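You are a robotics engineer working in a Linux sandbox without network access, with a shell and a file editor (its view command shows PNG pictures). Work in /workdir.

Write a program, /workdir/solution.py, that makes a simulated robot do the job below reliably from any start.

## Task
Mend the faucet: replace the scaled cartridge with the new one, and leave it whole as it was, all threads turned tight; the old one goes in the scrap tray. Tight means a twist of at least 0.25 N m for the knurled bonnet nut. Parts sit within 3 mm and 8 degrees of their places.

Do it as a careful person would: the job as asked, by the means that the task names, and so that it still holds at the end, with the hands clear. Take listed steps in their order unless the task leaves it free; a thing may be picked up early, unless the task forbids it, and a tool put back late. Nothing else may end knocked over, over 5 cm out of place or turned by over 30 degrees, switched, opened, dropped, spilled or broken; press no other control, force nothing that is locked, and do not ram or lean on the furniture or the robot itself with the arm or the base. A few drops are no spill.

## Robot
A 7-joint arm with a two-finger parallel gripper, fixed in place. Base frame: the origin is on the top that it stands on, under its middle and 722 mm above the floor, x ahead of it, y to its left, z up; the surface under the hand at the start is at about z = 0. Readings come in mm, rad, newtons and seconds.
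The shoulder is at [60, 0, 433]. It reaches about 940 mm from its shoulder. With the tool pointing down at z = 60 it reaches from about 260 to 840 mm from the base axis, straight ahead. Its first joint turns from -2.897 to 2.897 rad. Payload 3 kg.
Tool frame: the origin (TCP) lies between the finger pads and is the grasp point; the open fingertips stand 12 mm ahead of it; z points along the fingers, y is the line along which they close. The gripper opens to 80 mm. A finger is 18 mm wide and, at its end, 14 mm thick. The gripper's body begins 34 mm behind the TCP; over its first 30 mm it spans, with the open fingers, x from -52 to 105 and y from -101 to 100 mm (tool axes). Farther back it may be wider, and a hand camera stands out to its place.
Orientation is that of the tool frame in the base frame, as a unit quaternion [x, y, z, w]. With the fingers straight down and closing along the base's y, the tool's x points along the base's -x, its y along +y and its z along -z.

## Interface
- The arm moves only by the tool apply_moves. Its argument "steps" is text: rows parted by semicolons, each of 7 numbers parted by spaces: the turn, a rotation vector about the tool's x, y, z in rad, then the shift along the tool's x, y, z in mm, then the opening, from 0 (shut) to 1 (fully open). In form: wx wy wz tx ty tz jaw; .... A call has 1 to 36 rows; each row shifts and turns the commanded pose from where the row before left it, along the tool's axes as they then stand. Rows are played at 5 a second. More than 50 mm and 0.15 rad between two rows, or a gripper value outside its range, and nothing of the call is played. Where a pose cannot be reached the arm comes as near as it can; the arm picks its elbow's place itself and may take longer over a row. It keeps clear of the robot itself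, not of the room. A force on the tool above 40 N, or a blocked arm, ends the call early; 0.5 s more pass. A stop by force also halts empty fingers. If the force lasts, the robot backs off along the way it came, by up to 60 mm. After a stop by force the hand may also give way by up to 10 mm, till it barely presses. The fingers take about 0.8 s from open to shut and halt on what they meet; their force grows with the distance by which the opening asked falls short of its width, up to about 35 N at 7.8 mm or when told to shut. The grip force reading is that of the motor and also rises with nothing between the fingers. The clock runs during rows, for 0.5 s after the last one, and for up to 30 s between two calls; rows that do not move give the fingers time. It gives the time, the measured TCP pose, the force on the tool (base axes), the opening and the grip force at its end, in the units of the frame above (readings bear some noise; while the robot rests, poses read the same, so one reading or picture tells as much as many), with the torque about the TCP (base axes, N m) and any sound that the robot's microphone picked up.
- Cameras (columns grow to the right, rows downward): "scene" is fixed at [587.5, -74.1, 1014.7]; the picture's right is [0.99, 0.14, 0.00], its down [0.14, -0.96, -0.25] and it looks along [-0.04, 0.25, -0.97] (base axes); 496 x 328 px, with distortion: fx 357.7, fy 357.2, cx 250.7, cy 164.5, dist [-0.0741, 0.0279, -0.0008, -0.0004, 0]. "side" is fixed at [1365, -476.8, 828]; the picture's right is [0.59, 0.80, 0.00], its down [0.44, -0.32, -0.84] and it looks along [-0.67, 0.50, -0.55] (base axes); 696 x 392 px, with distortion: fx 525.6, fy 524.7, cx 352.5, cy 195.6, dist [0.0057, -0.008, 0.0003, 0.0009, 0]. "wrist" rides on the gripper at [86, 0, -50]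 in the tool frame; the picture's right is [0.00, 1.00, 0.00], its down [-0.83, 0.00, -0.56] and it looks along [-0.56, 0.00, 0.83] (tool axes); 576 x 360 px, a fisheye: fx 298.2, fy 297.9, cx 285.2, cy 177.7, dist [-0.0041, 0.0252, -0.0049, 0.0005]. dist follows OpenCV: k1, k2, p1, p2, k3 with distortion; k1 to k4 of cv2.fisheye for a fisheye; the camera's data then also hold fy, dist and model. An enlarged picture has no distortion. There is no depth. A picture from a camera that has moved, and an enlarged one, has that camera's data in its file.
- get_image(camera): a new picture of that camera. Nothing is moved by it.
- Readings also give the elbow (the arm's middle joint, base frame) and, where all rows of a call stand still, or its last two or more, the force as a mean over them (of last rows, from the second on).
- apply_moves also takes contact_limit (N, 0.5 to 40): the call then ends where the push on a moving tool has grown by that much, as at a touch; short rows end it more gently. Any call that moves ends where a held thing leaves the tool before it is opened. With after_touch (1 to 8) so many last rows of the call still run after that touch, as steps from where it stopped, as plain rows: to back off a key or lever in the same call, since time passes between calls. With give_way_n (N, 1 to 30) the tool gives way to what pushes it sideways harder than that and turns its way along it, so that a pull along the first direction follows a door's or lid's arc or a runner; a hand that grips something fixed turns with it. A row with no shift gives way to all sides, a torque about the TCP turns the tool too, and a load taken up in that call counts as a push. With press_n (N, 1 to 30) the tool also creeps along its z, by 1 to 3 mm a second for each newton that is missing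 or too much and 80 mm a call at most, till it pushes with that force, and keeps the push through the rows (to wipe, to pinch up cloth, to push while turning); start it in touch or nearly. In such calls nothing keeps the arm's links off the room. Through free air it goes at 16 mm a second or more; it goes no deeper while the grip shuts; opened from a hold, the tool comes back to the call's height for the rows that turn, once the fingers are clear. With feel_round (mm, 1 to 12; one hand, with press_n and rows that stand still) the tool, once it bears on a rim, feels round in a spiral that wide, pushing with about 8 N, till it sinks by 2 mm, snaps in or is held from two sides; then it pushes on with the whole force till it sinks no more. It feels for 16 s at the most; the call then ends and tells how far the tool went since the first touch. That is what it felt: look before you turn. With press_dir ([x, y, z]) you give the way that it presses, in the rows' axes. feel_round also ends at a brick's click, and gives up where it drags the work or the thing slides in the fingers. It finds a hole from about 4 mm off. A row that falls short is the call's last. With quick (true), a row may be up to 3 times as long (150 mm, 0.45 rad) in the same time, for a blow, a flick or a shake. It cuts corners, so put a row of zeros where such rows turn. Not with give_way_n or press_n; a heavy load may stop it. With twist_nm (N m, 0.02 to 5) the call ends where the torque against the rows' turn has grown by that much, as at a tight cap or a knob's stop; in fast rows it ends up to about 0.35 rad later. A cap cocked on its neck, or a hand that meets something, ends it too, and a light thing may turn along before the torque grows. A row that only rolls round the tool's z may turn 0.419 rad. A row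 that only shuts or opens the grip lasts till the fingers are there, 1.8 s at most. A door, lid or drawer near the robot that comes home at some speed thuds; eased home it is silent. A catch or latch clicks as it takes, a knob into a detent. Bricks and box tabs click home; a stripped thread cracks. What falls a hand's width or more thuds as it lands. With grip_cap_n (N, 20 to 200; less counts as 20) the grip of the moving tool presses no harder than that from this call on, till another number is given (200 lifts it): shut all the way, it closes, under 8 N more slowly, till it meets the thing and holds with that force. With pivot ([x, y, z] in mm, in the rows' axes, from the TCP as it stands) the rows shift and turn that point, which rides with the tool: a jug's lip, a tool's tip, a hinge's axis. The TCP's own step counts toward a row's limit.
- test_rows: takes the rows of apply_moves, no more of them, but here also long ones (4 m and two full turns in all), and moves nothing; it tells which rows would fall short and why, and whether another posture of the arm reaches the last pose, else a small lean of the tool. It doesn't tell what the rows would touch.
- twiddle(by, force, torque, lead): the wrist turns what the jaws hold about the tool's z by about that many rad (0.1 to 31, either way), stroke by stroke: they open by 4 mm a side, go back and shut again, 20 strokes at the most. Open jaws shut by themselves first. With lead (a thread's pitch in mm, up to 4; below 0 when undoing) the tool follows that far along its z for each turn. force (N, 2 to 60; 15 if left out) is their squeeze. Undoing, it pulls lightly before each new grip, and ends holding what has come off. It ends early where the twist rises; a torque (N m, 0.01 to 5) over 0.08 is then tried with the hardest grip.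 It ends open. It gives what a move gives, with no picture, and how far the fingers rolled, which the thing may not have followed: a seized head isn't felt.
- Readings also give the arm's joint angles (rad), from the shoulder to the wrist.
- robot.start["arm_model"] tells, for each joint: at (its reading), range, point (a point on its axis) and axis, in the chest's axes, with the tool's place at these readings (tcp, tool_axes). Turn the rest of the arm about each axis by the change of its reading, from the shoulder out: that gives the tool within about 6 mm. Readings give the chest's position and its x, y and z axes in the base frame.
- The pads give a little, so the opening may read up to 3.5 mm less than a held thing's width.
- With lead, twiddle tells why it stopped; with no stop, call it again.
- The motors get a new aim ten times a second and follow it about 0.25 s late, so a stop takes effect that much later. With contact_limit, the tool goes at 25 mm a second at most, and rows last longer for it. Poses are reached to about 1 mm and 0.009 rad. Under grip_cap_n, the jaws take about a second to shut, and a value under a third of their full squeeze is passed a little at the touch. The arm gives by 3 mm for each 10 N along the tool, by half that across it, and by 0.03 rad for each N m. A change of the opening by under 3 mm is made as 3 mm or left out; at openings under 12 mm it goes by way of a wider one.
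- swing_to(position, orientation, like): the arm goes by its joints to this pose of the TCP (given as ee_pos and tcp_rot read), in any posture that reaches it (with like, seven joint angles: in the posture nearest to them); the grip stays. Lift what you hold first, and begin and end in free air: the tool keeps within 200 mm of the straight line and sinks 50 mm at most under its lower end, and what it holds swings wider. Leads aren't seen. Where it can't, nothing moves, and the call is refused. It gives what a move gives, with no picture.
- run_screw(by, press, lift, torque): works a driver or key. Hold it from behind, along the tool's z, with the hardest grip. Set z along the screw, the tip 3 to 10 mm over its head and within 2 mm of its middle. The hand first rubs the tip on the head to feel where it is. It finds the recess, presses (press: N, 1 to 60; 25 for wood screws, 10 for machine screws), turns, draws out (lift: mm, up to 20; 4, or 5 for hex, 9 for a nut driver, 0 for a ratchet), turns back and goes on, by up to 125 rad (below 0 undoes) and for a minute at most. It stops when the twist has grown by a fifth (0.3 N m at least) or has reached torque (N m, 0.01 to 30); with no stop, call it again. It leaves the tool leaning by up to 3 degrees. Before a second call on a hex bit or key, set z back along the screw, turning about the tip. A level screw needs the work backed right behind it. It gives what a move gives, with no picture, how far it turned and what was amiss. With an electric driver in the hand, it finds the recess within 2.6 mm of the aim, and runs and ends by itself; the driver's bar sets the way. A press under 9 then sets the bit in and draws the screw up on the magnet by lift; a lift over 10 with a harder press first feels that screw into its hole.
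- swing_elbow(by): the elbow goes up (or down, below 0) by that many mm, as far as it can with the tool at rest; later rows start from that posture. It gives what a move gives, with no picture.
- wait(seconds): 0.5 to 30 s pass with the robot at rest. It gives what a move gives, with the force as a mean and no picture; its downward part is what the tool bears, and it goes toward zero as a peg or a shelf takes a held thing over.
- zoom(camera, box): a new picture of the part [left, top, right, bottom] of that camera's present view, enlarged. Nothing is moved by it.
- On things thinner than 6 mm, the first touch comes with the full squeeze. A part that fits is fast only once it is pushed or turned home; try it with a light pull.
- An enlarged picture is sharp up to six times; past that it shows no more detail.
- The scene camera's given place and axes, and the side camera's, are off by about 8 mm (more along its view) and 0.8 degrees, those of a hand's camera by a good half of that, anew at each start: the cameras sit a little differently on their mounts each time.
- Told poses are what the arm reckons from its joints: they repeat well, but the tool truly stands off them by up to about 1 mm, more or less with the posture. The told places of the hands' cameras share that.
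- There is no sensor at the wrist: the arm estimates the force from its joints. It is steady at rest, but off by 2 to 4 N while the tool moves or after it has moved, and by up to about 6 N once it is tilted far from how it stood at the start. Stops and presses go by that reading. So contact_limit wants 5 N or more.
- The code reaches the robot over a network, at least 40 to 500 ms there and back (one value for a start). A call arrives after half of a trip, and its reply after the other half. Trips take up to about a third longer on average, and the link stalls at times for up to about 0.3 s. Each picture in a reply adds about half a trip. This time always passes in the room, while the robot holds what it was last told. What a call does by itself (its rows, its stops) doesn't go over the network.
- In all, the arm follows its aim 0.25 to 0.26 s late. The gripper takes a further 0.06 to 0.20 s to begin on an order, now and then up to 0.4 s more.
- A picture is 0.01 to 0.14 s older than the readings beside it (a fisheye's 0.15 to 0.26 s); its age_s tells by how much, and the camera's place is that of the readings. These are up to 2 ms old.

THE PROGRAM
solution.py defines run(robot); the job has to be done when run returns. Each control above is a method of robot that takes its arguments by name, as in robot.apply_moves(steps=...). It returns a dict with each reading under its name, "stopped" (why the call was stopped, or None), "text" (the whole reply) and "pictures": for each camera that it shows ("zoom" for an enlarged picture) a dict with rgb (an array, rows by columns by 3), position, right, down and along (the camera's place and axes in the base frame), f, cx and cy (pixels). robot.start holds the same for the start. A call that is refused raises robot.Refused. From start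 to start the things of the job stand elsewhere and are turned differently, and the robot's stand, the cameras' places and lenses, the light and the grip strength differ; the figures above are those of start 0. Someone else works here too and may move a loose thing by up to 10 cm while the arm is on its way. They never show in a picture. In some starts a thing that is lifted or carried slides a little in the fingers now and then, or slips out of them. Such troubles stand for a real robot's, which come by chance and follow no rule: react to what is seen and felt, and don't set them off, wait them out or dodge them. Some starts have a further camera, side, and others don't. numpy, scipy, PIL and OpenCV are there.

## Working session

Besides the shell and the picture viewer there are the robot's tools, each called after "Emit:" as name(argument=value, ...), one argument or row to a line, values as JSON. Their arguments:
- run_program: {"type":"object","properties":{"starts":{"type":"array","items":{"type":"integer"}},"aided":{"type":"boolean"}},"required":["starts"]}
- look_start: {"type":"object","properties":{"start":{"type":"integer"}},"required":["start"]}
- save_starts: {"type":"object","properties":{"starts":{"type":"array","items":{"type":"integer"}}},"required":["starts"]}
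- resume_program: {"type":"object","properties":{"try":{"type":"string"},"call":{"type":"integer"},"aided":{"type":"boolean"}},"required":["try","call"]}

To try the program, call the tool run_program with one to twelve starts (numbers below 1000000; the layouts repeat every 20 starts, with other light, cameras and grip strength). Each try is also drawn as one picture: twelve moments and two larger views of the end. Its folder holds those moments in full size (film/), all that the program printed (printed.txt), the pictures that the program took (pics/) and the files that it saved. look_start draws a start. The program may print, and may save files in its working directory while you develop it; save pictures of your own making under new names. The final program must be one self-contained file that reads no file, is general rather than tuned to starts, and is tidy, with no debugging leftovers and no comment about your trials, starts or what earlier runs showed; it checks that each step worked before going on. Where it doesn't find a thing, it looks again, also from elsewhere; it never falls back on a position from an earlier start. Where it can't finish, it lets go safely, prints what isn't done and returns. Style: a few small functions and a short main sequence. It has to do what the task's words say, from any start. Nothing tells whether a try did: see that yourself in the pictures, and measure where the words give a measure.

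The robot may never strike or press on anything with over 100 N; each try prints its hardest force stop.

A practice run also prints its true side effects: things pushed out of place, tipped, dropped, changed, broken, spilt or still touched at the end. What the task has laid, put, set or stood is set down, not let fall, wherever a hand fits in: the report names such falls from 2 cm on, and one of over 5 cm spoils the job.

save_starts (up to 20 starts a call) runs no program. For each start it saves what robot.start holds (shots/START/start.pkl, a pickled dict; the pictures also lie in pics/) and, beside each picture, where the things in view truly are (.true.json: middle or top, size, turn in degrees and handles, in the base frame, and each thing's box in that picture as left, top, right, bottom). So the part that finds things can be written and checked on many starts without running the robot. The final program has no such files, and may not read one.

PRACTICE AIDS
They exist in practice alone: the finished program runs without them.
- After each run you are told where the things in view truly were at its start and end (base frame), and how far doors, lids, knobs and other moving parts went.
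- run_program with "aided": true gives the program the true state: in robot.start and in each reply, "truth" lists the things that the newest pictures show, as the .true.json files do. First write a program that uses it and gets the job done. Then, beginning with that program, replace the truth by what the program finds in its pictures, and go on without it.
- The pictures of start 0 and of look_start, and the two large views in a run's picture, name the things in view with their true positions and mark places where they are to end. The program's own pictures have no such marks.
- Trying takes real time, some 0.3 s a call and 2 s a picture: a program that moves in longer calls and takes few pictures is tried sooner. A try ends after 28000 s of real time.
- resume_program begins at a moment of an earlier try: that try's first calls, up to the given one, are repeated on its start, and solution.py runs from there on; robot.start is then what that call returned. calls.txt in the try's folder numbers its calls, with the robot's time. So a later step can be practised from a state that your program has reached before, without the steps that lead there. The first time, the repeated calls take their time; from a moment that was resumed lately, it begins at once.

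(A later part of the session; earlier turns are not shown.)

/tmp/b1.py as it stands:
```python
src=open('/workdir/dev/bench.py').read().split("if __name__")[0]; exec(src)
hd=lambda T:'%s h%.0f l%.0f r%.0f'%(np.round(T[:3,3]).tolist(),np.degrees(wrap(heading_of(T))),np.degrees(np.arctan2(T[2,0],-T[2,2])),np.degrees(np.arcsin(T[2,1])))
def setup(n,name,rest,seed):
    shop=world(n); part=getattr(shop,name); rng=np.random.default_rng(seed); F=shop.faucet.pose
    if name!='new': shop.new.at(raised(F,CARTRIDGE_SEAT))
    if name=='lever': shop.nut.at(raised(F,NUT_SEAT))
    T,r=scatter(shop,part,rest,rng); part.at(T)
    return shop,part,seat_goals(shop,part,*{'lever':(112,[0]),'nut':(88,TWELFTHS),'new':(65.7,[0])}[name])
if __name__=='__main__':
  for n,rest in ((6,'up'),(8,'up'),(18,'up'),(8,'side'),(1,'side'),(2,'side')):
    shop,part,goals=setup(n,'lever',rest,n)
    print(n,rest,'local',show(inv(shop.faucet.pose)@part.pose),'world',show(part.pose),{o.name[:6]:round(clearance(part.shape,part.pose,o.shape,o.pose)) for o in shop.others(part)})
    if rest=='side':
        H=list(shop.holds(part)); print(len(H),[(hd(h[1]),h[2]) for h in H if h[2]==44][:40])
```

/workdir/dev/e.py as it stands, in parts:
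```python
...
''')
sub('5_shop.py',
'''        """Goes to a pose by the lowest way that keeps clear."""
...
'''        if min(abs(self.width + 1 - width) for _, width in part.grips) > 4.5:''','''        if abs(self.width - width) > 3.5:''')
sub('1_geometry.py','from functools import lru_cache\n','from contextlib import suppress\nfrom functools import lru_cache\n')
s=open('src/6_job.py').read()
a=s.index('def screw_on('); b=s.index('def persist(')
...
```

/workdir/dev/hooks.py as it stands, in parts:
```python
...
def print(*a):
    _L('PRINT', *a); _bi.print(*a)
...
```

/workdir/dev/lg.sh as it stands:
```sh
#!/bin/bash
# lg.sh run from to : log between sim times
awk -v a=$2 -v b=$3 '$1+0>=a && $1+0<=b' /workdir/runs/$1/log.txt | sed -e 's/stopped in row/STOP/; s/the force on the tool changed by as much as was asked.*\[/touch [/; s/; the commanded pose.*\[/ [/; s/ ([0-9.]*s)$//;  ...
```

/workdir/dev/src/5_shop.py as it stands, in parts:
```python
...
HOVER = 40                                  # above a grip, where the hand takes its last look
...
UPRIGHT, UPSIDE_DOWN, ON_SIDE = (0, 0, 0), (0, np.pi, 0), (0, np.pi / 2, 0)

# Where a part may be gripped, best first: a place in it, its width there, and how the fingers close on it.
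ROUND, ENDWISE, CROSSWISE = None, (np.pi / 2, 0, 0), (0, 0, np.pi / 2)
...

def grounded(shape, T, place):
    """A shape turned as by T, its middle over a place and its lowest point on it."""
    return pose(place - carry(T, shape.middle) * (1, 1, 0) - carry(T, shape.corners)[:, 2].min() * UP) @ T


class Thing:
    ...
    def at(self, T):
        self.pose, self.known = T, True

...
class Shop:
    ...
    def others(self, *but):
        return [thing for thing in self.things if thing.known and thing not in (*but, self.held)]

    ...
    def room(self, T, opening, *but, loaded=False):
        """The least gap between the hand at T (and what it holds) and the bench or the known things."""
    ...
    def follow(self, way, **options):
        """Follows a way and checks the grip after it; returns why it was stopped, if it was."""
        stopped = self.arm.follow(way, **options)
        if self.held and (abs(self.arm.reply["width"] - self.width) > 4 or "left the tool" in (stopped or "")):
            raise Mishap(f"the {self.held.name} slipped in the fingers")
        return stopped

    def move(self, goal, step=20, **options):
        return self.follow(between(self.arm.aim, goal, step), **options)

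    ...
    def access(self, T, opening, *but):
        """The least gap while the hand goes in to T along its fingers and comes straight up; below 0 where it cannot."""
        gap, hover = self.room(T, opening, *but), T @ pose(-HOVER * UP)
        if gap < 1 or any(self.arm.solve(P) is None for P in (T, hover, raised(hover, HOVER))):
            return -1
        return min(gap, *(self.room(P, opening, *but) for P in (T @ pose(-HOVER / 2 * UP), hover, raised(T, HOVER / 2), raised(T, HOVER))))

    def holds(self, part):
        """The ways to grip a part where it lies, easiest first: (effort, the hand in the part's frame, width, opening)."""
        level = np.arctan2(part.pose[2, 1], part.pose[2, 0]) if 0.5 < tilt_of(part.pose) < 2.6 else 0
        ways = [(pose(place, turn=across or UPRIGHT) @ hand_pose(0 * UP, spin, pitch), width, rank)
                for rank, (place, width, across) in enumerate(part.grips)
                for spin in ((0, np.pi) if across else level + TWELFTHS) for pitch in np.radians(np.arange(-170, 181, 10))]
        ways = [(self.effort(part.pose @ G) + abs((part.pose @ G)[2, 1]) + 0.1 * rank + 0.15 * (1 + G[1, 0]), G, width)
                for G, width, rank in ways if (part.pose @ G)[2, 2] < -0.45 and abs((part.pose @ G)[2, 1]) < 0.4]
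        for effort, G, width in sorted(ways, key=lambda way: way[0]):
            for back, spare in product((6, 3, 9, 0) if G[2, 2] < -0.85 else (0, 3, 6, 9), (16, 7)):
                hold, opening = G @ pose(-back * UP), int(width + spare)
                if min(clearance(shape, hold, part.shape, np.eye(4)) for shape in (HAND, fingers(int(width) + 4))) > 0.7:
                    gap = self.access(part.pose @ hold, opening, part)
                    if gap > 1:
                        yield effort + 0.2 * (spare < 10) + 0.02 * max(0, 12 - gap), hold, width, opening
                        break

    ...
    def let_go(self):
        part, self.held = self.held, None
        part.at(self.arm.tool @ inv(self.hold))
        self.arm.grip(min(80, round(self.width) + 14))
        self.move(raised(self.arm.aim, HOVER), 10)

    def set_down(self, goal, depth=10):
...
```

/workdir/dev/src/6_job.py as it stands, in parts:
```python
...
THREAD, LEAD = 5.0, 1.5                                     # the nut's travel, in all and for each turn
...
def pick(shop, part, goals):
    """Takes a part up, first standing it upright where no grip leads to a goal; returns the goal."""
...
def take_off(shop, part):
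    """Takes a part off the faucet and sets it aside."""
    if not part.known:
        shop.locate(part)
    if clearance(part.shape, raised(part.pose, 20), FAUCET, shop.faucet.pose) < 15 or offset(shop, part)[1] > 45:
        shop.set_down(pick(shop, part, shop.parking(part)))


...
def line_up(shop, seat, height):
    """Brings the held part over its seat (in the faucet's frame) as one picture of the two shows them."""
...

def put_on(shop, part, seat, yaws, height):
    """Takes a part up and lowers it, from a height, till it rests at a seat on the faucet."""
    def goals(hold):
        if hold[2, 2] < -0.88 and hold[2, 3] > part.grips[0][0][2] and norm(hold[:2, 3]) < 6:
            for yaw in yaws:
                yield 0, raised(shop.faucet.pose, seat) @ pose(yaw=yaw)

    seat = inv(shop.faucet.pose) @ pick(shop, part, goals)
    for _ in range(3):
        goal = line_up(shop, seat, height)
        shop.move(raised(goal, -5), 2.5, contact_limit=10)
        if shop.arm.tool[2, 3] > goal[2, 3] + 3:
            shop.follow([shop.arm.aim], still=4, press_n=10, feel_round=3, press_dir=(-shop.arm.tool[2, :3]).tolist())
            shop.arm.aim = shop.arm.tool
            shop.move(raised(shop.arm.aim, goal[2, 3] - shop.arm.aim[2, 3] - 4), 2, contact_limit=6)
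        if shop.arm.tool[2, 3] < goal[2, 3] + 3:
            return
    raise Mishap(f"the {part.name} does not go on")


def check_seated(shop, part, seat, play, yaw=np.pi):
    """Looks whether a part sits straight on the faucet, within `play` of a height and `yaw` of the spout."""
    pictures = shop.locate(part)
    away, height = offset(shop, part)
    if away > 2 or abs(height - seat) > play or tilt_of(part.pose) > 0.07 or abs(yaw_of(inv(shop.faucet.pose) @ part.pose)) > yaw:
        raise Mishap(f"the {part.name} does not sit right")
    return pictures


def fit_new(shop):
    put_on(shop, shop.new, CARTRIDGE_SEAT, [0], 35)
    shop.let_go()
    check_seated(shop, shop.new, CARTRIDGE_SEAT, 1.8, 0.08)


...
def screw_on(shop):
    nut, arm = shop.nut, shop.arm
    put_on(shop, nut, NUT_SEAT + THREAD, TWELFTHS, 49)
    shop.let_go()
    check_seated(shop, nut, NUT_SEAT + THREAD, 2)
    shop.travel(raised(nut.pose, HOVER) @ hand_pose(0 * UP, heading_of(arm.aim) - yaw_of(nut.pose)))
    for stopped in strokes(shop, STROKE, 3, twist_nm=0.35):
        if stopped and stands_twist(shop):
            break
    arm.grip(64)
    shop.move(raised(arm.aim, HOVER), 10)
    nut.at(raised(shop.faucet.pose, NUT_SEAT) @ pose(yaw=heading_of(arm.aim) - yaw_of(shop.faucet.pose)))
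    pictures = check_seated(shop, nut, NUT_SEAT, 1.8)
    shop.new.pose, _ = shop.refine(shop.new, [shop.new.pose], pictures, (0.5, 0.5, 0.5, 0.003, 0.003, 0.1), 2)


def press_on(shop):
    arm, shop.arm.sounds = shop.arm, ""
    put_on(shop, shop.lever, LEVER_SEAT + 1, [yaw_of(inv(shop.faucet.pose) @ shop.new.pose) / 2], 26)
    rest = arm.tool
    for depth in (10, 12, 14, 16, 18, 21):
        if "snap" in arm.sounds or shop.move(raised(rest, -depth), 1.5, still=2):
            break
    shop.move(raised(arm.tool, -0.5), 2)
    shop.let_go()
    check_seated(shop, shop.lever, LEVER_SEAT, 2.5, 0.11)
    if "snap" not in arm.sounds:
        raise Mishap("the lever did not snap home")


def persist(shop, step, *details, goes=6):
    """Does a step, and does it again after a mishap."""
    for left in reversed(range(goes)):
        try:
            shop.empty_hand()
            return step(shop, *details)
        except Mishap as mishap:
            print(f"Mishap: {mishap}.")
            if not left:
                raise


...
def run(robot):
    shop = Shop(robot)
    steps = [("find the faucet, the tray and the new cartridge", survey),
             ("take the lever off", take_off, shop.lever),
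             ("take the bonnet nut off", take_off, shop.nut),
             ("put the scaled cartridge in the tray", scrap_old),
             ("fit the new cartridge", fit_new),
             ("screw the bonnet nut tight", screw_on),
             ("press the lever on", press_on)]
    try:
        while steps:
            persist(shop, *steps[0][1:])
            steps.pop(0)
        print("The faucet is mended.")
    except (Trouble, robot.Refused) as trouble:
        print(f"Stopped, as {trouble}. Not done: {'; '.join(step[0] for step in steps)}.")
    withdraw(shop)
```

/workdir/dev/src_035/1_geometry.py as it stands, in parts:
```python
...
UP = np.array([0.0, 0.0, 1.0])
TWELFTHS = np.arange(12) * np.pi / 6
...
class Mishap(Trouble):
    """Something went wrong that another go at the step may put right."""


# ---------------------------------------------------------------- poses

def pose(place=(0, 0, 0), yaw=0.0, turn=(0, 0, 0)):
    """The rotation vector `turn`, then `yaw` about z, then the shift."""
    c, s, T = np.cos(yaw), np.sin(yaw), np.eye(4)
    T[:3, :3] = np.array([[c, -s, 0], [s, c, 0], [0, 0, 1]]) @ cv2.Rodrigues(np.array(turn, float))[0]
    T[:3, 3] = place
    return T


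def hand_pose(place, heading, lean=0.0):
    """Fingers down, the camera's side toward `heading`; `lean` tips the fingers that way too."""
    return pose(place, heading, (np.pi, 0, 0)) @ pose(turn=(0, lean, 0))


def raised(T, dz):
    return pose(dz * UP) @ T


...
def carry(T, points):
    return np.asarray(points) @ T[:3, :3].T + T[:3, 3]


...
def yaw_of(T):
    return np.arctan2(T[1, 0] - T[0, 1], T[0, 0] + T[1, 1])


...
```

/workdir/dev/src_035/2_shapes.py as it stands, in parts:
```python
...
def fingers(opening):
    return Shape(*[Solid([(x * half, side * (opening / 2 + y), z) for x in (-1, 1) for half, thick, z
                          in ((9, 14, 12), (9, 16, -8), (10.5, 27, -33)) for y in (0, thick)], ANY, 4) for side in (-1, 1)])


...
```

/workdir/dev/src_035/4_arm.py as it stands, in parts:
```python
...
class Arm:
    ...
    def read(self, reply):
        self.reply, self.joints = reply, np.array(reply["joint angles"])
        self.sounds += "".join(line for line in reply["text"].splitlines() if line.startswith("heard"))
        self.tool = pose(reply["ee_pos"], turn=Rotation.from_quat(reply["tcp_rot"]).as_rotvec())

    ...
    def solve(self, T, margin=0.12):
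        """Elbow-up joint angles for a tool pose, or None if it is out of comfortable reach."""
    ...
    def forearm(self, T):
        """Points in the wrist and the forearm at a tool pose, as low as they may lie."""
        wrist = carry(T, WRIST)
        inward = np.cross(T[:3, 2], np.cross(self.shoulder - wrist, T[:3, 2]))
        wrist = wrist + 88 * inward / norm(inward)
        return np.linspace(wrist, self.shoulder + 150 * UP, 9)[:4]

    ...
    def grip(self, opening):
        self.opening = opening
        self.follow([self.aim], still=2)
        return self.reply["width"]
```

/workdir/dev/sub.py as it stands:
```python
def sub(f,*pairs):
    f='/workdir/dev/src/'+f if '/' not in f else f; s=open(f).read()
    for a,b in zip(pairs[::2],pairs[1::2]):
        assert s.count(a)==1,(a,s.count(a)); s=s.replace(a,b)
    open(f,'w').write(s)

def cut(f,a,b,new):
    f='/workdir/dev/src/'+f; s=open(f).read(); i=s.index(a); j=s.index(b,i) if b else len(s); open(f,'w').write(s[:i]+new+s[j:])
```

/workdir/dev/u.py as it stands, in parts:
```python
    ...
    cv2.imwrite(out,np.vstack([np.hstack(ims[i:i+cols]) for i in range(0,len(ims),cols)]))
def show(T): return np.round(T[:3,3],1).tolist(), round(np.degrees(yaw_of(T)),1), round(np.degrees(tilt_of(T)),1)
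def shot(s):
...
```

```bash
cd /workdir; export OMP_NUM_THREADS=1; cat > /tmp/b2.py <<'EOF'
exec(open('/tmp/b1.py').read().split("if __name__=='__main__':\n  for")[0])
for n,rest in ((6,'up'),(8,'up'),(18,'up')):
    shop,part,goals=setup(n,'lever',rest,n); t=time.process_time()
    H=list(shop.holds(part)); print(n,len(H),[(hd(h[1]),h[2]) for h in H][:4],time.process_time()-t)
    G=[(shop.room(part.pose@hand_pose(15*UP,s),51,part),shop.access(part.pose@hand_pose(15*UP,s),51,part),shop.arm.solve(part.pose@hand_pose(15*UP,s)) is not None) for s in TWELFTHS]; print(np.round(G).astype(int).tolist())
    T=part.pose@hand_pose(15*UP,0); print({o.name[:6]:round(o.shape.gap(carry(inv(o.pose), shop.arm.forearm(T))).min() - 70) for o in shop.others(part)}, show(shop.leaflet.pose), shop.arm.shoulder)
EOF
timeout 500 python3 /tmp/b2.py | cut -c1-1500
```

```text
6 0 [] 2.1562947479999997
[[-20, -1, 1], [-14, -1, 1], [-18, -1, 1], [-18, -1, 1], [-17, -1, 1], [3, 3, 1], [3, 3, 1], [3, 3, 1], [-18, -1, 1], [-18, -1, 1], [-17, -1, 1], [-16, -1, 1]]
{"robot'": 97, 'leafle': 107, 'faucet': 75, 'bonnet': 74, 'new ca': 80} ([81.0, 572.0, 0.0], np.float64(59.0), np.float64(0.0)) [ 6.01e+01 -1.00e-01  4.33e+02]
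8 0 [] 2.283385219
[[-23, -1, 1], [-6, -1, 1], [-40, -1, 1], [-54, -1, 1], [-53, -1, 1], [-42, -1, 1], [-53, -1, 1], [-54, -1, 1], [-40, -1, 1], [-54, -1, 1], [-53, -1, 1], [-42, -1, 1]]
{"robot'": 142, 'leafle': 52, 'scrap ': 124, 'faucet': 63, 'bonnet': 57, 'new ca': 49} ([521.0, -71.0, 0.0], np.float64(-176.0), np.float64(0.0)) [6.020e+01 2.000e-01 4.331e+02]
18 0 [] 3.636910759000001
[[2, 2, 1], [2, -1, 0], [-2, -1, 0], [-5, -1, 1], [-16, -1, 1], [-16, -1, 1], [2, 2, 1], [-12, -1, 1], [-12, -1, 1], [-5, -1, 1], [-16, -1, 1], [-16, -1, 1]]
{"robot'": 185, 'leafle': 155, 'faucet': 71, 'bonnet': 63, 'new ca': 36} ([599.0, -26.0, 0.0], np.float64(169.0), np.float64(0.0)) [ 5.99e+01 -1.00e-01  4.33e+02]
```

```bash
cd /workdir; cat > /tmp/e2.py <<'EOF'
exec(open('/workdir/dev/sub.py').read())
cut('5_shop.py','# Where a part may be gripped','\n\ndef grounded','''# Where a part may be gripped, best first: a frame in it, its width along that frame's y, and in how many
# directions round that frame's z it is as wide.
ENDWISE, CROSSWISE = (np.pi / 2, 0, 0), (0, 0, np.pi / 2)
LEVER_GRIPS = [(pose(z * UP), 44, 24) for z in (9, 5, 2)] + [
    (pose(14 * UP, turn=ENDWISE), 28, 2), (pose((0, -45, 25), turn=CROSSWISE), 17, 2), (pose((0, -45, 25), turn=ENDWISE), 9, 2)]
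NUT_GRIPS = [(pose(9.5 * UP), 52, 12)] + [(pose(yaw=yaw) @ pose((17, 0, 9.5), turn=ENDWISE), 19, 2) for yaw in TWELFTHS[::3]]
CARTRIDGE_GRIPS = [(pose(z * UP), width, 12) for z, width in ((40, 23.5), (18, 34.5), (43, 23.5), (9, 34.5))] + [
    (pose(32 * UP, turn=ENDWISE), 63, 2)]
''')
sub('5_shop.py',
'''        ways = [(pose(place, turn=across or UPRIGHT) @ hand_pose(0 * UP, spin, pitch), width, rank)
                for rank, (place, width, across) in enumerate(part.grips)
                for spin in ((0, np.pi) if across else level + TWELFTHS) for pitch in np.radians(np.arange(-170, 181, 10))]
''','''        ways = [(frame @ hand_pose(0 * UP, level * (count > 2) + k * 2 * np.pi / count, pitch), width, rank)
                for rank, (frame, width, count) in enumerate(part.grips)
                for k in range(count) for pitch in np.radians(np.arange(-170, 181, 10))]
''',
'''        part, self.held = self.held, None
        part.at(self.arm.tool @ inv(self.hold))
        self.arm.grip(min(80, round(self.width) + 14))
        self.move(raised(self.arm.aim, HOVER), 10)
''','''        """Opens, draws the fingers back, and feels that the part has stayed behind."""
        part, self.held = self.held, None
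        part.at(self.arm.tool @ inv(self.hold))
        self.arm.grip(min(80, round(self.width) + 14))
        self.move(self.arm.aim @ pose(-HOVER * UP), 10)
        if part is self.lever and self.arm.grip(self.width - 8) > self.width - 4:
            self.held, self.width = part, self.arm.grip(0)
            raise Clinging(f"the {part.name} clings to a finger")
''')
sub('1_geometry.py','''that another go at the step may put right."""
''','''that another go at the step may put right."""


class Clinging(Mishap):
    """A part has come along with the opened fingers."""
''')
sub('6_job.py','hold[2, 3] > part.grips[0][0][2] and','hold[2, 3] > part.grips[0][0][2, 3] and')
cut('6_job.py','def put_on(','def check_seated','''def fetch(shop, part, height, yaws):
    """Takes a part up by a hold from above that suits a height on the faucet; returns that seat in the faucet's frame."""
    def goals(hold):
        if hold[2, 2] < -0.88 and hold[2, 3] > part.grips[0][0][2, 3] and norm(hold[:2, 3]) < 6:
            for yaw in yaws:
                yield 0, raised(shop.faucet.pose, height) @ pose(yaw=yaw)

    return inv(shop.faucet.pose) @ pick(shop, part, goals)


def put_on(shop, seat, height):
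    """Lowers the held part, from a height, till it rests at a seat on the faucet."""
    for _ in range(3):
        goal = line_up(shop, seat, height)
        shop.move(raised(goal, -5), 2.5, contact_limit=10)
        if shop.arm.tool[2, 3] > goal[2, 3] + 3:
            shop.follow([shop.arm.aim], still=4, press_n=10, feel_round=3, press_dir=(-shop.arm.tool[2, :3]).tolist())
            shop.arm.aim = shop.arm.tool
            shop.move(raised(shop.arm.aim, goal[2, 3] - shop.arm.aim[2, 3] - 4), 2, contact_limit=6)
        if shop.arm.tool[2, 3] < goal[2, 3] + 3:
            return
    raise Mishap(f"the {shop.held.name} does not go on")


''')
sub('6_job.py','put_on(shop, shop.new, CARTRIDGE_SEAT, [0], 35)','put_on(shop, fetch(shop, shop.new, CARTRIDGE_SEAT, [0]), 35)',
'put_on(shop, nut, NUT_SEAT + THREAD, TWELFTHS, 49)','put_on(shop, fetch(shop, nut, NUT_SEAT + THREAD, TWELFTHS), 49)')
cut('6_job.py','def press_on(','def persist','''def snap_on(shop, seat):
    """Presses the held lever onto the stem, a little harder each time, and lets go; returns whether it snapped home."""
    arm, shop.arm.sounds = shop.arm, ""
    put_on(shop, seat, 26)
    rest = arm.tool
    for depth in (10, 12, 14, 16, 18, 21):
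        if "snap" in arm.sounds or shop.move(raised(rest, -depth), 1.5, still=2):
            break
    shop.move(raised(arm.tool, -0.5), 2)
    shop.let_go()
    return "snap" in arm.sounds


def take_lever_off(shop):
    """Should the lever stick to a finger, it is put back: the stem holds it while the fingers open."""
    try:
        take_off(shop, shop.lever)
    except Clinging:
        snap_on(shop, pose((LEVER_SEAT + 1) * UP))
        raise


def press_lever_on(shop):
    snapped = snap_on(shop, fetch(shop, shop.lever, LEVER_SEAT + 1, [yaw_of(inv(shop.faucet.pose) @ shop.new.pose) / 2]))
    check_seated(shop, shop.lever, LEVER_SEAT, 2.5, 0.11)
    if not snapped:
        raise Mishap("the lever did not snap home")


''')
sub('6_job.py','("take the lever off", take_off, shop.lever)','("take the lever off", take_lever_off)','("press the lever on", press_on)','("press the lever on", press_lever_on)')
EOF
python3 /tmp/e2.py; sed -i 's/part.grips\[0\]\[0\]\[2\] and/part.grips[0][0][2,3] and/' dev/bench.py; dev/build.sh hooks drops; grep -n "def show" dev/u.py; sed -i 's/round(np.degrees(yaw_of(T)),1), round(np.degrees(tilt_of(T)),1)/round(float(np.degrees(yaw_of(T))),1), round(float(np.degrees(tilt_of(T))),1)/' dev/u.py; (OMP_NUM_THREADS=1 nohup python3 dev/bench.py 20 lever-up lever-side > /tmp/bench1.txt 2>&1 &)
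```

```text
1238 solution.py
23:def show(T): return np.round(T[:3,3],1).tolist(), round(np.degrees(yaw_of(T)),1), round(np.degrees(tilt_of(T)),1)
```

Emit:
run_program(
  starts=[53,55,56,58,59,60,61,62,63,64,65,66],
)

```text
start 53: the program ran to its end; ended at 1104 s after 455 calls; force stops 0; side effects: none; picture: runs/036_start53/film.png
truly, at the start (base frame, mm): new cartridge middle [713.0, 305.0, 32.0], turned -144.0 degrees; knurled bonnet nut middle [520.0, 235.0, 93.0], turned -180.0 degrees; faucet lever middle [520.0, 268.0, 129.0], turned 180.0 degrees; scrap tray top [250.0, 255.0, 4.0], turned 180.0 degrees; valve box middle [140.0, 465.0, 25.0], turned -170.0 degrees; scrap tray middle [250.0, 255.0, 14.0], turned 180.0 degrees
truly, at the end (base frame, mm): new cartridge middle [506.0, 244.0, 112.0], turned -179.0 degrees; knurled bonnet nut middle [371.0, 383.0, 10.0], turned -165.0 degrees; faucet lever middle [317.0, 499.0, 18.0], turned -137.0 degrees; scaled cartridge middle [251.0, 255.0, 36.0], turned 177.0 degrees; scrap tray top [250.0, 255.0, 4.0], turned 180.0 degrees
Mishap: the lever slipped in the fingers.
Mishap: the scaled cartridge slipped in the fingers.
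Mishap: the new cartridge slipped in the fingers.
Mishap: the new cartridge is nowhere to be seen.
Mishap: the new cartridge is nowhere to be seen.
Mishap: the new cartridge is nowhere to be seen.
Mishap: the new cartridge is nowhere to be seen.
Mishap: the new cartridge is nowhere to be seen.
Stopped, as the new cartridge is nowhere to be seen. Not done: fit the new cartridge; screw the bonnet nut tight; press the lever on.

start 55: the program ran to its end; ended at 701 s after 301 calls; force stops 0; side effects: none; picture: runs/036_start55/film.png
truly, at the start (base frame, mm): new cartridge middle [262.0, 256.0, 32.0], turned 116.0 degrees; knurled bonnet nut middle [329.0, 350.0, 93.0], turned 45.0 degrees; faucet lever middle [352.0, 327.0, 129.0], turned 45.0 degrees; scrap tray top [534.0, 527.0, 4.0], turned 45.0 degrees
truly, at the end (base frame, mm): new cartridge middle [330.0, 349.0, 98.0], turned 44.0 degrees; knurled bonnet nut middle [329.0, 350.0, 93.0], turned 112.0 degrees; faucet lever middle [353.0, 327.0, 129.0], turned 46.0 degrees; scaled cartridge middle [534.0, 526.0, 36.0], turned 0.0 degrees; scrap tray top [534.0, 527.0, 4.0], turned 45.0 degrees
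Mishap: the new cartridge slipped in the fingers.
Mishap: the lever slipped in the fingers.
The faucet is mended.

start 56: the program ran to its end; ended at 698 s after 273 calls; force stops 0; side effects: none; picture: runs/036_start56/film.png
truly, at the start (base frame, mm): new cartridge middle [297.0, 659.0, 32.0], turned 90.0 degrees; knurled bonnet nut middle [308.0, 498.0, 93.0], turned -135.0 degrees; faucet lever middle [284.0, 522.0, 129.0], turned -135.0 degrees; scrap tray top [103.0, 322.0, 4.0], turned -135.0 degrees; scrap tray middle [103.0, 322.0, 14.0], turned -135.0 degrees; valve box middle [-124.0, 392.0, 25.0], turned -125.0 degrees
truly, at the end (base frame, mm): new cartridge middle [307.0, 500.0, 98.0], turned -133.0 degrees; knurled bonnet nut middle [308.0, 498.0, 93.0], turned -100.0 degrees; faucet lever middle [284.0, 521.0, 129.0], turned -134.0 degrees; scaled cartridge middle [101.0, 322.0, 36.0], turned -62.0 degrees; scrap tray top [103.0, 322.0, 4.0], turned -135.0 degrees; faucet leaflet middle [412.0, 328.0, 133.0], turned -134.0 degrees
Mishap: the new cartridge slipped in the fingers.
Mishap: the new cartridge slipped in the fingers.
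Mishap: the new cartridge has been moved.
The faucet is mended.

start 58: the program ran to its end; ended at 750 s after 308 calls; force stops 0; side effects: none; picture: runs/036_start58/film.png
truly, at the start (base frame, mm): new cartridge middle [732.0, 188.0, 32.0], turned 125.0 degrees; knurled bonnet nut middle [570.0, 235.0, 93.0], turned -180.0 degrees; faucet lever middle [570.0, 268.0, 129.0], turned 180.0 degrees; scrap tray top [300.0, 255.0, 4.0], turned 180.0 degrees; valve box middle [190.0, 465.0, 25.0], turned -170.0 degrees; scrap tray middle [300.0, 255.0, 14.0], turned 180.0 degrees
truly, at the end (base frame, mm): new cartridge middle [570.0, 237.0, 98.0], turned 177.0 degrees; knurled bonnet nut middle [570.0, 235.0, 93.0], turned -145.0 degrees; faucet lever middle [569.0, 268.0, 130.0], turned -179.0 degrees; scaled cartridge middle [298.0, 257.0, 36.0], turned -60.0 degrees; scrap tray top [300.0, 255.0, 4.0], turned 180.0 degrees; faucet leaflet middle [599.0, -26.0, 133.0], turned 169.0 degrees; scrap tray middle [300.0, 255.0, 14.0], turned 180.0 degrees
Mishap: the lever slipped in the fingers.
Mishap: the scaled cartridge slipped in the fingers.
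Mishap: the scaled cartridge slipped in the fingers.
Mishap: the new cartridge slipped in the fingers.
Mishap: the lever slipped in the fingers.
The faucet is mended.

start 59: the program ran to its end; ended at 221 s after 60 calls; force stops 0; side effects: none; picture: runs/036_start59/film.png
truly, at the start (base frame, mm): new cartridge middle [193.0, 472.0, 32.0], turned 73.0 degrees; knurled bonnet nut middle [258.0, 421.0, 93.0], turned 45.0 degrees; faucet lever middle [281.0, 397.0, 129.0], turned 45.0 degrees; scrap tray top [463.0, 598.0, 4.0], turned 45.0 degrees
truly, at the end (base frame, mm): new cartridge middle [193.0, 472.0, 32.0], turned 73.0 degrees; knurled bonnet nut middle [258.0, 421.0, 93.0], turned 45.0 degrees; faucet lever middle [444.0, 240.0, 18.0], turned 0.0 degrees; scaled cartridge middle [259.0, 420.0, 98.0], turned 45.0 degrees; scrap tray top [463.0, 598.0, 4.0], turned 45.0 degrees; scrap tray middle [463.0, 598.0, 14.0], turned 45.0 degrees; valve box middle [689.0, 527.0, 25.0], turned 55.0 degrees
Mishap: the lever slipped in the fingers.
Mishap: the lever slipped in the fingers.
Mishap: the lever met nothing to stand on.
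Mishap: the lever met nothing to stand on.
Mishap: the lever met nothing to stand on.
Mishap: the lever met nothing to stand on.
Stopped, as the lever met nothing to stand on. Not done: take the lever off; take the bonnet nut off; put the scaled cartridge in the tray; fit the new cartridge; screw the bonnet nut tight; press the lever on.
Mishap: the lever met nothing to stand on.
Mishap: the lever met nothing to stand on.
Mishap: the arm was stopped on its way.

start 60: the program ran to its end; ended at 861 s after 335 calls; force stops 0; side effects: none; picture: runs/036_start60/film.png
truly, at the start (base frame, mm): new cartridge middle [348.0, 300.0, 32.0], turned -127.0 degrees; knurled bonnet nut middle [530.0, 165.0, 93.0], turned 0.0 degrees; faucet lever middle [530.0, 132.0, 129.0], turned 0.0 degrees; scrap tray top [800.0, 145.0, 4.0], turned 0.0 degrees
truly, at the end (base frame, mm): new cartridge middle [530.0, 163.0, 98.0], turned 3.0 degrees; knurled bonnet nut middle [530.0, 165.0, 93.0], turned 123.0 degrees; faucet lever middle [531.0, 132.0, 129.0], turned 2.0 degrees; scaled cartridge middle [801.0, 144.0, 36.0], turned -30.0 degrees; scrap tray top [800.0, 145.0, 4.0], turned 0.0 degrees; scrap tray middle [800.0, 145.0, 14.0], turned 0.0 degrees; faucet leaflet middle [533.0, 495.0, 133.0], turned -9.0 degrees
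Mishap: the scaled cartridge slipped in the fingers.
Mishap: the bonnet nut slipped in the fingers.
Mishap: the bonnet nut has been moved.
Mishap: the lever slipped in the fingers.
Mishap: the lever slipped in the fingers.
The faucet is mended.

start 61: the program ran to its end; ended at 447 s after 165 calls; force stops 0; side effects: none; picture: runs/036_start61/film.png
truly, at the start (base frame, mm): new cartridge middle [271.0, 245.0, 32.0], turned -102.0 degrees; knurled bonnet nut middle [235.0, 530.0, 93.0], turned 90.0 degrees; faucet lever middle [268.0, 530.0, 129.0], turned 90.0 degrees; scrap tray top [255.0, 800.0, 4.0], turned 90.0 degrees; faucet leaflet middle [-3.0, 470.0, 133.0], turned 110.0 degrees
truly, at the end (base frame, mm): new cartridge middle [271.0, 245.0, 32.0], turned -102.0 degrees; knurled bonnet nut middle [273.0, 404.0, 10.0], turned -177.0 degrees; faucet lever middle [402.0, 399.0, 18.0], turned -93.0 degrees; scaled cartridge middle [237.0, 530.0, 98.0], turned 90.0 degrees; scrap tray top [255.0, 800.0, 4.0], turned 90.0 degrees; faucet leaflet middle [-3.0, 470.0, 133.0], turned 110.0 degrees
Mishap: the lever slipped in the fingers.
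Mishap: the bonnet nut slipped in the fingers.
Mishap: the hand met something on its way to the bonnet nut.
Mishap: the hand met something on its way to the bonnet nut.
Mishap: the hand met something on its way to the bonnet nut.
Mishap: the hand met something on its way to the bonnet nut.
Mishap: the bonnet nut slipped in the fingers.
Stopped, as the bonnet nut slipped in the fingers. Not done: take the bonnet nut off; put the scaled cartridge in the tray; fit the new cartridge; screw the bonnet nut tight; press the lever on.

start 62: the program ran to its end; ended at 590 s after 252 calls; force stops 0; side effects: none; picture: runs/036_start62/film.png
truly, at the start (base frame, mm): new cartridge middle [168.0, 541.0, 32.0], turned 116.0 degrees; knurled bonnet nut middle [258.0, 491.0, 93.0], turned 45.0 degrees; faucet lever middle [281.0, 468.0, 129.0], turned 45.0 degrees; scrap tray top [463.0, 668.0, 4.0], turned 45.0 degrees
truly, at the end (base frame, mm): new cartridge middle [259.0, 490.0, 98.0], turned 45.0 degrees; knurled bonnet nut middle [258.0, 491.0, 93.0], turned 81.0 degrees; faucet lever middle [281.0, 468.0, 129.0], turned 44.0 degrees; scaled cartridge middle [465.0, 667.0, 36.0], turned -1.0 degrees; scrap tray top [463.0, 668.0, 4.0], turned 45.0 degrees; faucet leaflet middle [75.0, 724.0, 133.0], turned 33.0 degrees
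Mishap: the lever slipped in the fingers.
The faucet is mended.

start 63: the program ran to its end; ended at 736 s after 336 calls; force stops 0; side effects: none; picture: runs/036_start63/film.png
truly, at the start (base frame, mm): new cartridge middle [736.0, 389.0, 32.0], turned -111.0 degrees; knurled bonnet nut middle [590.0, 216.0, 93.0], turned -135.0 degrees; faucet lever middle [567.0, 239.0, 129.0], turned -135.0 degrees; scrap tray top [385.0, 39.0, 4.0], turned -135.0 degrees
truly, at the end (base frame, mm): new cartridge middle [589.0, 216.0, 98.0], turned -133.0 degrees; knurled bonnet nut middle [590.0, 216.0, 93.0], turned 171.0 degrees; faucet lever middle [567.0, 238.0, 129.0], turned -133.0 degrees; scaled cartridge middle [392.0, 34.0, 36.0], turned 128.0 degrees; scrap tray top [385.0, 39.0, 4.0], turned -135.0 degrees; faucet leaflet middle [723.0, 75.0, 133.0], turned -133.0 degrees; scrap tray middle [385.0, 39.0, 14.0], turned -135.0 degrees
Mishap: the lever slipped in the fingers.
Mishap: the bonnet nut slipped in the fingers.
Mishap: the scaled cartridge slipped in the fingers.
The faucet is mended.

start 64: the program ran to its end; ended at 714 s after 324 calls; force stops 0; side effects: none; picture: runs/036_start64/film.png
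truly, at the start (base frame, mm): new cartridge middle [212.0, 376.0, 32.0], turned 61.0 degrees; knurled bonnet nut middle [329.0, 421.0, 93.0], turned 45.0 degrees; faucet lever middle [352.0, 398.0, 129.0], turned 45.0 degrees; scrap tray top [534.0, 598.0, 4.0], turned 45.0 degrees; faucet leaflet middle [140.0, 570.0, 133.0], turned 49.0 degrees
truly, at the end (base frame, mm): new cartridge middle [330.0, 420.0, 98.0], turned 46.0 degrees; knurled bonnet nut middle [329.0, 421.0, 93.0], turned 52.0 degrees; faucet lever middle [353.0, 398.0, 129.0], turned 47.0 degrees; scaled cartridge middle [499.0, 583.0, 21.0], turned -125.0 degrees; scrap tray top [534.0, 598.0, 4.0], turned 45.0 degrees; faucet leaflet middle [140.0, 570.0, 133.0], turned 49.0 degrees
Mishap: the bonnet nut slipped in the fingers.
Mishap: the scaled cartridge slipped in the fingers.
Mishap: the scaled cartridge slipped in the fingers.
Mishap: the scaled cartridge slipped in the fingers.
Mishap: the new cartridge slipped in the fingers.
The faucet is mended.

start 65: the program ran to its end; ended at 778 s after 299 calls; force stops 1, the hardest at 40 N; side effects: none; picture: runs/036_start65/film.png
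truly, at the start (base frame, mm): new cartridge middle [583.0, -289.0, 32.0], turned 70.0 degrees; knurled bonnet nut middle [463.0, -201.0, 93.0], turned 135.0 degrees; faucet lever middle [487.0, -178.0, 129.0], turned 135.0 degrees; scrap tray top [286.0, 4.0, 4.0], turned 135.0 degrees; valve box middle [357.0, 230.0, 25.0], turned 145.0 degrees; scrap tray middle [286.0, 4.0, 14.0], turned 135.0 degrees
truly, at the end (base frame, mm): new cartridge middle [464.0, -201.0, 98.0], turned 137.0 degrees; knurled bonnet nut middle [463.0, -201.0, 93.0], turned 143.0 degrees; faucet lever middle [486.0, -178.0, 129.0], turned 136.0 degrees; scaled cartridge middle [286.0, 0.0, 36.0], turned -122.0 degrees; scrap tray top [286.0, 4.0, 4.0], turned 135.0 degrees; faucet leaflet middle [348.0, -481.0, 133.0], turned 132.0 degrees
Mishap: the bonnet nut slipped in the fingers.
Mishap: the bonnet nut slipped in the fingers.
Mishap: the bonnet nut slipped in the fingers.
Mishap: the new cartridge does not sit right.
Mishap: the bonnet nut slipped in the fingers.
The faucet is mended.

start 66: the program ran to its end; ended at 589 s after 274 calls; force stops 0; side effects: wj bonnet was dropped, not set down; picture: runs/036_start66/film.png
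truly, at the start (base frame, mm): new cartridge middle [397.0, 195.0, 32.0], turned 62.0 degrees; knurled bonnet nut middle [329.0, 421.0, 93.0], turned 45.0 degrees; faucet lever middle [352.0, 398.0, 129.0], turned 45.0 degrees; scrap tray top [534.0, 598.0, 4.0], turned 45.0 degrees; faucet leaflet middle [81.0, 572.0, 133.0], turned 59.0 degrees
truly, at the end (base frame, mm): new cartridge middle [330.0, 420.0, 98.0], turned 42.0 degrees; knurled bonnet nut middle [142.0, 194.0, 10.0], turned -16.0 degrees; faucet lever middle [466.0, 275.0, 14.0], turned -155.0 degrees; scaled cartridge middle [532.0, 598.0, 36.0], turned -5.0 degrees; scrap tray top [534.0, 598.0, 4.0], turned 45.0 degrees; faucet leaflet middle [81.0, 573.0, 133.0], turned 59.0 degrees
Mishap: the lever slipped in the fingers.
Mishap: the bonnet nut slipped in the fingers.
Mishap: the bonnet nut slipped in the fingers.
Mishap: the arm was stopped on its way.
Mishap: the arm was stopped on its way.
Mishap: the arm was stopped on its way.
Mishap: the arm was stopped on its way.
Mishap: the arm was stopped on its way.
Stopped, as the arm was stopped on its way. Not done: screw the bonnet nut tight; press the lever on.
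Mishap: the arm was stopped on its way.
Mishap: the arm was stopped on its way.
Mishap: the arm was stopped on its way.
```

```bash
cd /workdir; cat /tmp/bench1.txt; grep -n "DROP\|PRINT" runs/036_start59/log.txt | head -8 | cut -c1-120; dev/lg.sh 036_start59 85 175 210 | grep -v " spot " | head -50
```

```text
lever up ok 18 / 20 regrips 0.2 cpu max 23 first tilt [0] [(6, 139, 'n'), (8, 90, 'n')]
lever side ok 20 / 20 regrips 1.3 cpu max 24 first tilt [4, 19, 35, 49] []
41: 106.3 c31 DROP lever [387.2, 311.8, 65.3]
43: 109.6 c31 PRINT Mishap: the lever slipped in the fingers.
44: 111.9 c33 DROP lever [438.1, 271.2, 55.3]
46: 115.0 c33 PRINT Mishap: the lever slipped in the fingers.
49: 127.2 c36 PRINT Mishap: the lever met nothing to stand on.
52: 139.2 c39 PRINT Mishap: the lever met nothing to stand on.
55: 151.3 c42 PRINT Mishap: the lever met nothing to stand on.
58: 163.6 c45 PRINT Mishap: the lever met nothing to stand on.
  92.3 c23 travel [257.5, 421.1, 166.5] h-44 l0 q[1.1, 0.3, 0.0, 2.5, -0.0, 0.3, -1.2]
  95.1 c26 refine lever n1 p1 [257.5, 421.5, 111.5] y45.2 t0.1 q0.75
 100.1 c28   > {'contact_limit': 8} [257.2, 421.0, 126.5] h-45 l-0 w59.9 F [0.5, -0.8, 2.7] T [0.22, 0.08, 0.1]  []
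 101.9 c29 take lever w44.0 hold [0.1, -0.1, 15.0] h-90 l-0 hand [257.6, 421.6, 126.5] h-45 l-0
 106.3 c30   > {} [257.2, 421.0, 150.6] h-45 l-0 w44.0 F [1.0, 1.3, 0.0] T [-0.1, 0.11, -0.02]  ['heard: pop']
 106.3 c31 DROP lever [387.2, 311.8, 65.3]
 109.6 c31   > {} [387.2, 311.8, 65.3] h-78 l-1 w79.9 F [-0.1, -1.8, -1.8] T [0.32, -0.04, 0.26] the held thing left the tool []
 109.6 c31 PRINT Mishap: the lever slipped in the fingers.
 111.9 c33 DROP lever [438.1, 271.2, 55.3]
 115.0 c33   > {} [438.1, 271.2, 55.3] h-90 l-0 w79.5 F [0.9, -0.9, -0.3] T [0.08, 0.16, 0.28] the held thing left the tool []
 115.0 c33 PRINT Mishap: the lever slipped in the fingers.
 119.2 c35 travel [437.8, 271.5, 75.1] h-90 l-0 q[0.7, 0.6, -0.0, 2.4, 0.2, 0.1, -1.1]
 127.2 c36   > {'contact_limit': 6} [437.8, 272.5, 20.0] h-90 l-0 w44.0 F [0.9, -2.6, -1.3] T [0.29, -0.02, 0.19]  []
 127.2 c36 PRINT Mishap: the lever met nothing to stand on.
 131.1 c38 travel [437.8, 271.5, 95.1] h-90 l-0 q[0.7, 0.5, -0.1, 2.4, 0.2, 0.2, -1.1]
 139.2 c39   > {'contact_limit': 6} [438.5, 272.0, 38.6] h-90 l-0 w44.0 F [1.5, -2.9, -0.3] T [0.3, 0.18, 0.15]  []
 139.2 c39 PRINT Mishap: the lever met nothing to stand on.
 143.3 c41 travel [437.8, 271.5, 115.1] h-90 l-0 q[0.7, 0.5, -0.1, 2.5, 0.2, 0.2, -1.1]
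 151.3 c42   > {'contact_limit': 6} [438.0, 272.2, 58.1] h-90 l-0 w43.7 F [0.6, -0.7, -1.2] T [0.15, 0.15, 0.11]  []
 151.3 c42 PRINT Mishap: the lever met nothing to stand on.
 155.5 c44 travel [437.8, 271.5, 135.1] h-90 l-0 q[0.8, 0.4, -0.1, 2.5, 0.2, 0.3, -1.1]
 163.6 c45   > {'contact_limit': 6} [438.0, 272.9, 76.0] h-90 l-0 w43.7 F [1.1, -0.6, 0.7] T [0.02, -0.04, 0.18]  []
 163.6 c45 PRINT Mishap: the lever met nothing to stand on.
 163.6 c45 PRINT Stopped, as the lever met nothing to stand on. Not done: take the lever off; take the bonnet nut off; put the scaled cartridge in the tray; fit the new cartridge; screw the bonnet nut tight; pr
 167.6 c47 travel [437.8, 271.5, 155.1] h-90 l-0 q[0.8, 0.4, -0.1, 2.5, 0.2, 0.3, -1.1]
```

```bash
cd /workdir; grep "DROP\|PRINT" runs/036_start66/log.txt | cut -c1-120 | head -9;  grep "DROP\|PRINT" runs/036_start61/log.txt | cut -c1-120; grep "DROP\|PRINT" runs/036_start53/log.txt | cut -c1-120 | head -8
```

```text
  91.4 c29 DROP lever [471.5, 339.3, 81.5]
  94.1 c29 PRINT Mishap: the lever slipped in the fingers.
 214.7 c84 DROP bonnet nut [271.7, 397.2, 146.5]
 216.9 c84 PRINT Mishap: the bonnet nut slipped in the fingers.
 427.6 c190 DROP bonnet nut [328.7, 421.6, 155.1]
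 431.9 c190 PRINT Mishap: the bonnet nut slipped in the fingers.
 556.6 c242 PRINT Mishap: the arm was stopped on its way.
 559.7 c246 PRINT Mishap: the arm was stopped on its way.
 562.6 c250 PRINT Mishap: the arm was stopped on its way.
  99.4 c31 DROP lever [300.1, 466.2, 114.1]
 101.7 c31 PRINT Mishap: the lever slipped in the fingers.
 289.0 c97 DROP bonnet nut [264.9, 441.0, 114.6]
 292.1 c97 PRINT Mishap: the bonnet nut slipped in the fingers.
 330.0 c115 PRINT Mishap: the hand met something on its way to the bonnet nut.
 355.3 c126 PRINT Mishap: the hand met something on its way to the bonnet nut.
 380.7 c137 PRINT Mishap: the hand met something on its way to the bonnet nut.
 406.2 c148 PRINT Mishap: the hand met something on its way to the bonnet nut.
 436.1 c161 DROP bonnet nut [288.3, 370.3, 46.3]
 439.2 c161 PRINT Mishap: the bonnet nut slipped in the fingers.
 439.2 c161 PRINT Stopped, as the bonnet nut slipped in the fingers. Not done: take the bonnet nut off; put the scaled c
  86.4 c29 DROP lever [479.2, 288.8, 165.7]
  88.0 c29 PRINT Mishap: the lever slipped in the fingers.
 294.9 c119 DROP scaled cartridge [297.0, 252.3, 101.5]
 298.1 c119 PRINT Mishap: the scaled cartridge slipped in the fingers.
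 377.3 c162 DROP new cartridge [522.2, 235.1, 147.3]
 380.7 c162 PRINT Mishap: the new cartridge slipped in the fingers.
 524.5 c223 PRINT Mishap: the new cartridge is nowhere to be seen.
 668.5 c281 PRINT Mishap: the new cartridge is nowhere to be seen.
```

```bash
cd /workdir; dev/lg.sh 036_start61 289 440 230 | grep -v " spot \| n1 p" | sed 's/bonnet nut/nut/' | head -48
```

```text
 289.0 c97 DROP nut [264.9, 441.0, 114.6]
 292.1 c97   > {} [264.9, 441.0, 114.6] h-7 l-0 w79.9 F [-0.5, 0.3, 0.3] T [0.03, 0.19, -0.04] the held thing left the tool ['heard: thud']
 292.1 c97 PRINT Mishap: the nut slipped in the fingers.
 299.4 c101 travel [275.7, 441.3, 258.0] h0 l0 q[0.6, 0.1, 0.5, 2.4, -0.1, 0.6, -1.9]
 299.4 c102 refine nut n8 p1 [252.2, 472.2, 16.1] y129.0 t7.3 q0.66
 304.2 c103 travel [253.8, 461.2, 173.7] h-90 l0 q[0.9, 0.4, 0.2, 2.4, -0.2, 0.4, -0.2]
 304.2 c104 refine nut n5 p2 [252.2, 472.3, 13.9] y130.1 t0.2 q0.91
 306.9 c105 travel [252.6, 461.7, 171.6] h-90 l0 q[0.9, 0.4, 0.2, 2.4, -0.2, 0.4, -0.2]
 311.4 c107 travel [263.0, 472.8, 171.3] h0 l0 q[0.6, 0.4, 0.5, 2.3, -0.5, 0.5, -1.6]
 311.4 c108 refine nut n5 p2 [252.4, 472.4, 13.7] y130.1 t0.2 q0.92
 311.4 c108 choose nut hold [-1.4, 0.8, 18.4] h150 l-10 hand [252.6, 470.8, 32.0] h-80 l-10 goal [295.4, 351.1, 0.1] y150.0 t0.0 by [296.2, 349.7, 18.4] h-60 l-10
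 320.6 c109 travel [253.9, 464.0, 71.4] h-80 l-10 q[0.9, 0.7, 0.2, 2.4, -0.1, -0.0, -0.6]
 328.2 c114   > {'contact_limit': 8} [252.4, 469.3, 40.0] h-80 l-10 w67.7 F [-0.2, -1.0, 1.9] T [0.05, 0.05, -0.12] STOP 8: touch []
 330.0 c115 PRINT Mishap: the hand met something on its way to the nut.
 332.1 c116 travel [252.2, 461.5, 171.1] h-90 l0 q[1.1, 0.4, 0.1, 2.4, -0.1, 0.4, -0.4]
 336.6 c118 travel [262.5, 472.9, 170.9] h0 l0 q[0.8, 0.4, 0.3, 2.3, -0.3, 0.5, -1.7]
 336.6 c119 refine nut n5 p2 [252.1, 472.5, 13.4] y129.9 t0.5 q0.89
 336.6 c119 choose nut hold [-1.4, 0.8, 18.4] h150 l-10 hand [252.3, 470.8, 31.7] h-80 l-10 goal [295.4, 351.1, 0.1] y150.0 t0.0 by [296.2, 349.7, 18.4] h-60 l-10
 345.9 c120 travel [253.6, 464.0, 71.1] h-80 l-10 q[1.0, 0.7, 0.2, 2.4, 0.1, -0.0, -0.7]
 353.5 c125   > {'contact_limit': 8} [251.8, 469.9, 40.8] h-80 l-10 w67.7 F [-0.7, -0.5, 2.6] T [0.06, -0.23, -0.01] STOP 8: touch []
 355.3 c126 PRINT Mishap: the hand met something on its way to the nut.
 357.5 c127 travel [252.0, 461.8, 170.9] h-90 l0 q[1.2, 0.4, -0.1, 2.4, 0.0, 0.4, -0.4]
 361.9 c129 travel [262.4, 472.9, 171.3] h0 l0 q[0.9, 0.4, 0.2, 2.3, -0.2, 0.4, -1.8]
 361.9 c130 refine nut n5 p2 [252.1, 472.5, 13.6] y130.2 t0.7 q0.86
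 361.9 c130 choose nut hold [-1.4, 0.8, 18.4] h150 l-10 hand [252.4, 470.8, 32.0] h-80 l-10 goal [295.4, 351.1, 0.1] y150.0 t0.0 by [296.2, 349.7, 18.4] h-60 l-10
 371.2 c131 travel [253.7, 464.0, 71.4] h-80 l-10 q[1.0, 0.7, 0.2, 2.4, 0.3, -0.0, -0.9]
 378.9 c136   > {'contact_limit': 8} [251.9, 469.7, 40.1] h-80 l-11 w67.7 F [-0.4, 1.3, -0.1] T [0.01, -0.13, -0.15] STOP 8: touch []
 380.7 c137 PRINT Mishap: the hand met something on its way to the nut.
 383.0 c138 travel [252.2, 461.7, 171.1] h-90 l0 q[1.4, 0.4, -0.2, 2.4, 0.2, 0.4, -0.5]
 387.6 c140 travel [262.5, 473.0, 171.1] h0 l0 q[1.1, 0.4, 0.1, 2.3, -0.1, 0.4, -1.9]
 387.6 c141 refine nut n5 p2 [252.0, 472.5, 13.7] y130.2 t0.0 q0.92
 387.6 c141 choose nut hold [-1.4, 0.8, 18.4] h150 l-10 hand [252.3, 470.9, 32.0] h-80 l-10 goal [295.4, 351.1, 0.1] y150.0 t0.0 by [296.2, 349.7, 18.4] h-60 l-10
 396.8 c142 travel [253.5, 464.1, 71.4] h-80 l-10 q[1.1, 0.7, 0.1, 2.3, 0.5, 0.0, -1.1]
 404.4 c147   > {'contact_limit': 8} [252.2, 469.8, 40.3] h-80 l-10 w67.7 F [-0.3, 0.5, 0.2] T [-0.07, -0.05, -0.12] STOP 8: touch []
 406.2 c148 PRINT Mishap: the hand met something on its way to the nut.
 408.3 c149 travel [252.1, 461.6, 171.1] h-90 l0 q[1.5, 0.4, -0.3, 2.4, 0.3, 0.4, -0.6]
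 412.8 c151 travel [262.6, 473.1, 171.2] h0 l0 q[1.2, 0.4, -0.0, 2.3, 0.0, 0.4, -2.0]
 412.8 c152 refine nut n5 p2 [252.2, 472.4, 13.9] y129.9 t0.1 q0.91
 412.8 c152 choose nut hold [-1.4, 0.8, 18.4] h150 l-10 hand [252.4, 470.9, 32.2] h-80 l-10 goal [295.4, 351.1, 0.1] y150.0 t0.0 by [296.2, 349.7, 18.4] h-60 l-10
 421.5 c153 travel [253.6, 464.1, 71.6] h-80 l-10 q[1.2, 0.7, 0.1, 2.3, 0.7, 0.0, -1.2]
 429.3 c158   > {'contact_limit': 8} [252.9, 469.0, 36.2] h-80 l-10 w67.7 F [0.2, -2.1, 0.6] T [0.14, 0.09, -0.07] STOP 8: touch []
 431.6 c159 take nut w51.8 hold [-2.8, 1.4, 22.8] h150 l-10 hand [252.3, 469.2, 36.4] h-80 l-10
 436.1 c161 DROP nut [288.3, 370.3, 46.3]
 439.2 c161   > {} [288.3, 370.3, 46.3] h-63 l-10 w79.9 F [-0.4, 1.2, 0.2] T [-0.07, -0.02, -0.12] the held thing left the tool []
 439.2 c161 PRINT Mishap: the nut slipped in the fingers.
 439.2 c161 PRINT Stopped, as the nut slipped in the fingers. Not done: take the bonnet nut off; put the scaled cartridge in the tray; fit the new cartridge; screw the bonnet nut tight; press the lever on.
```

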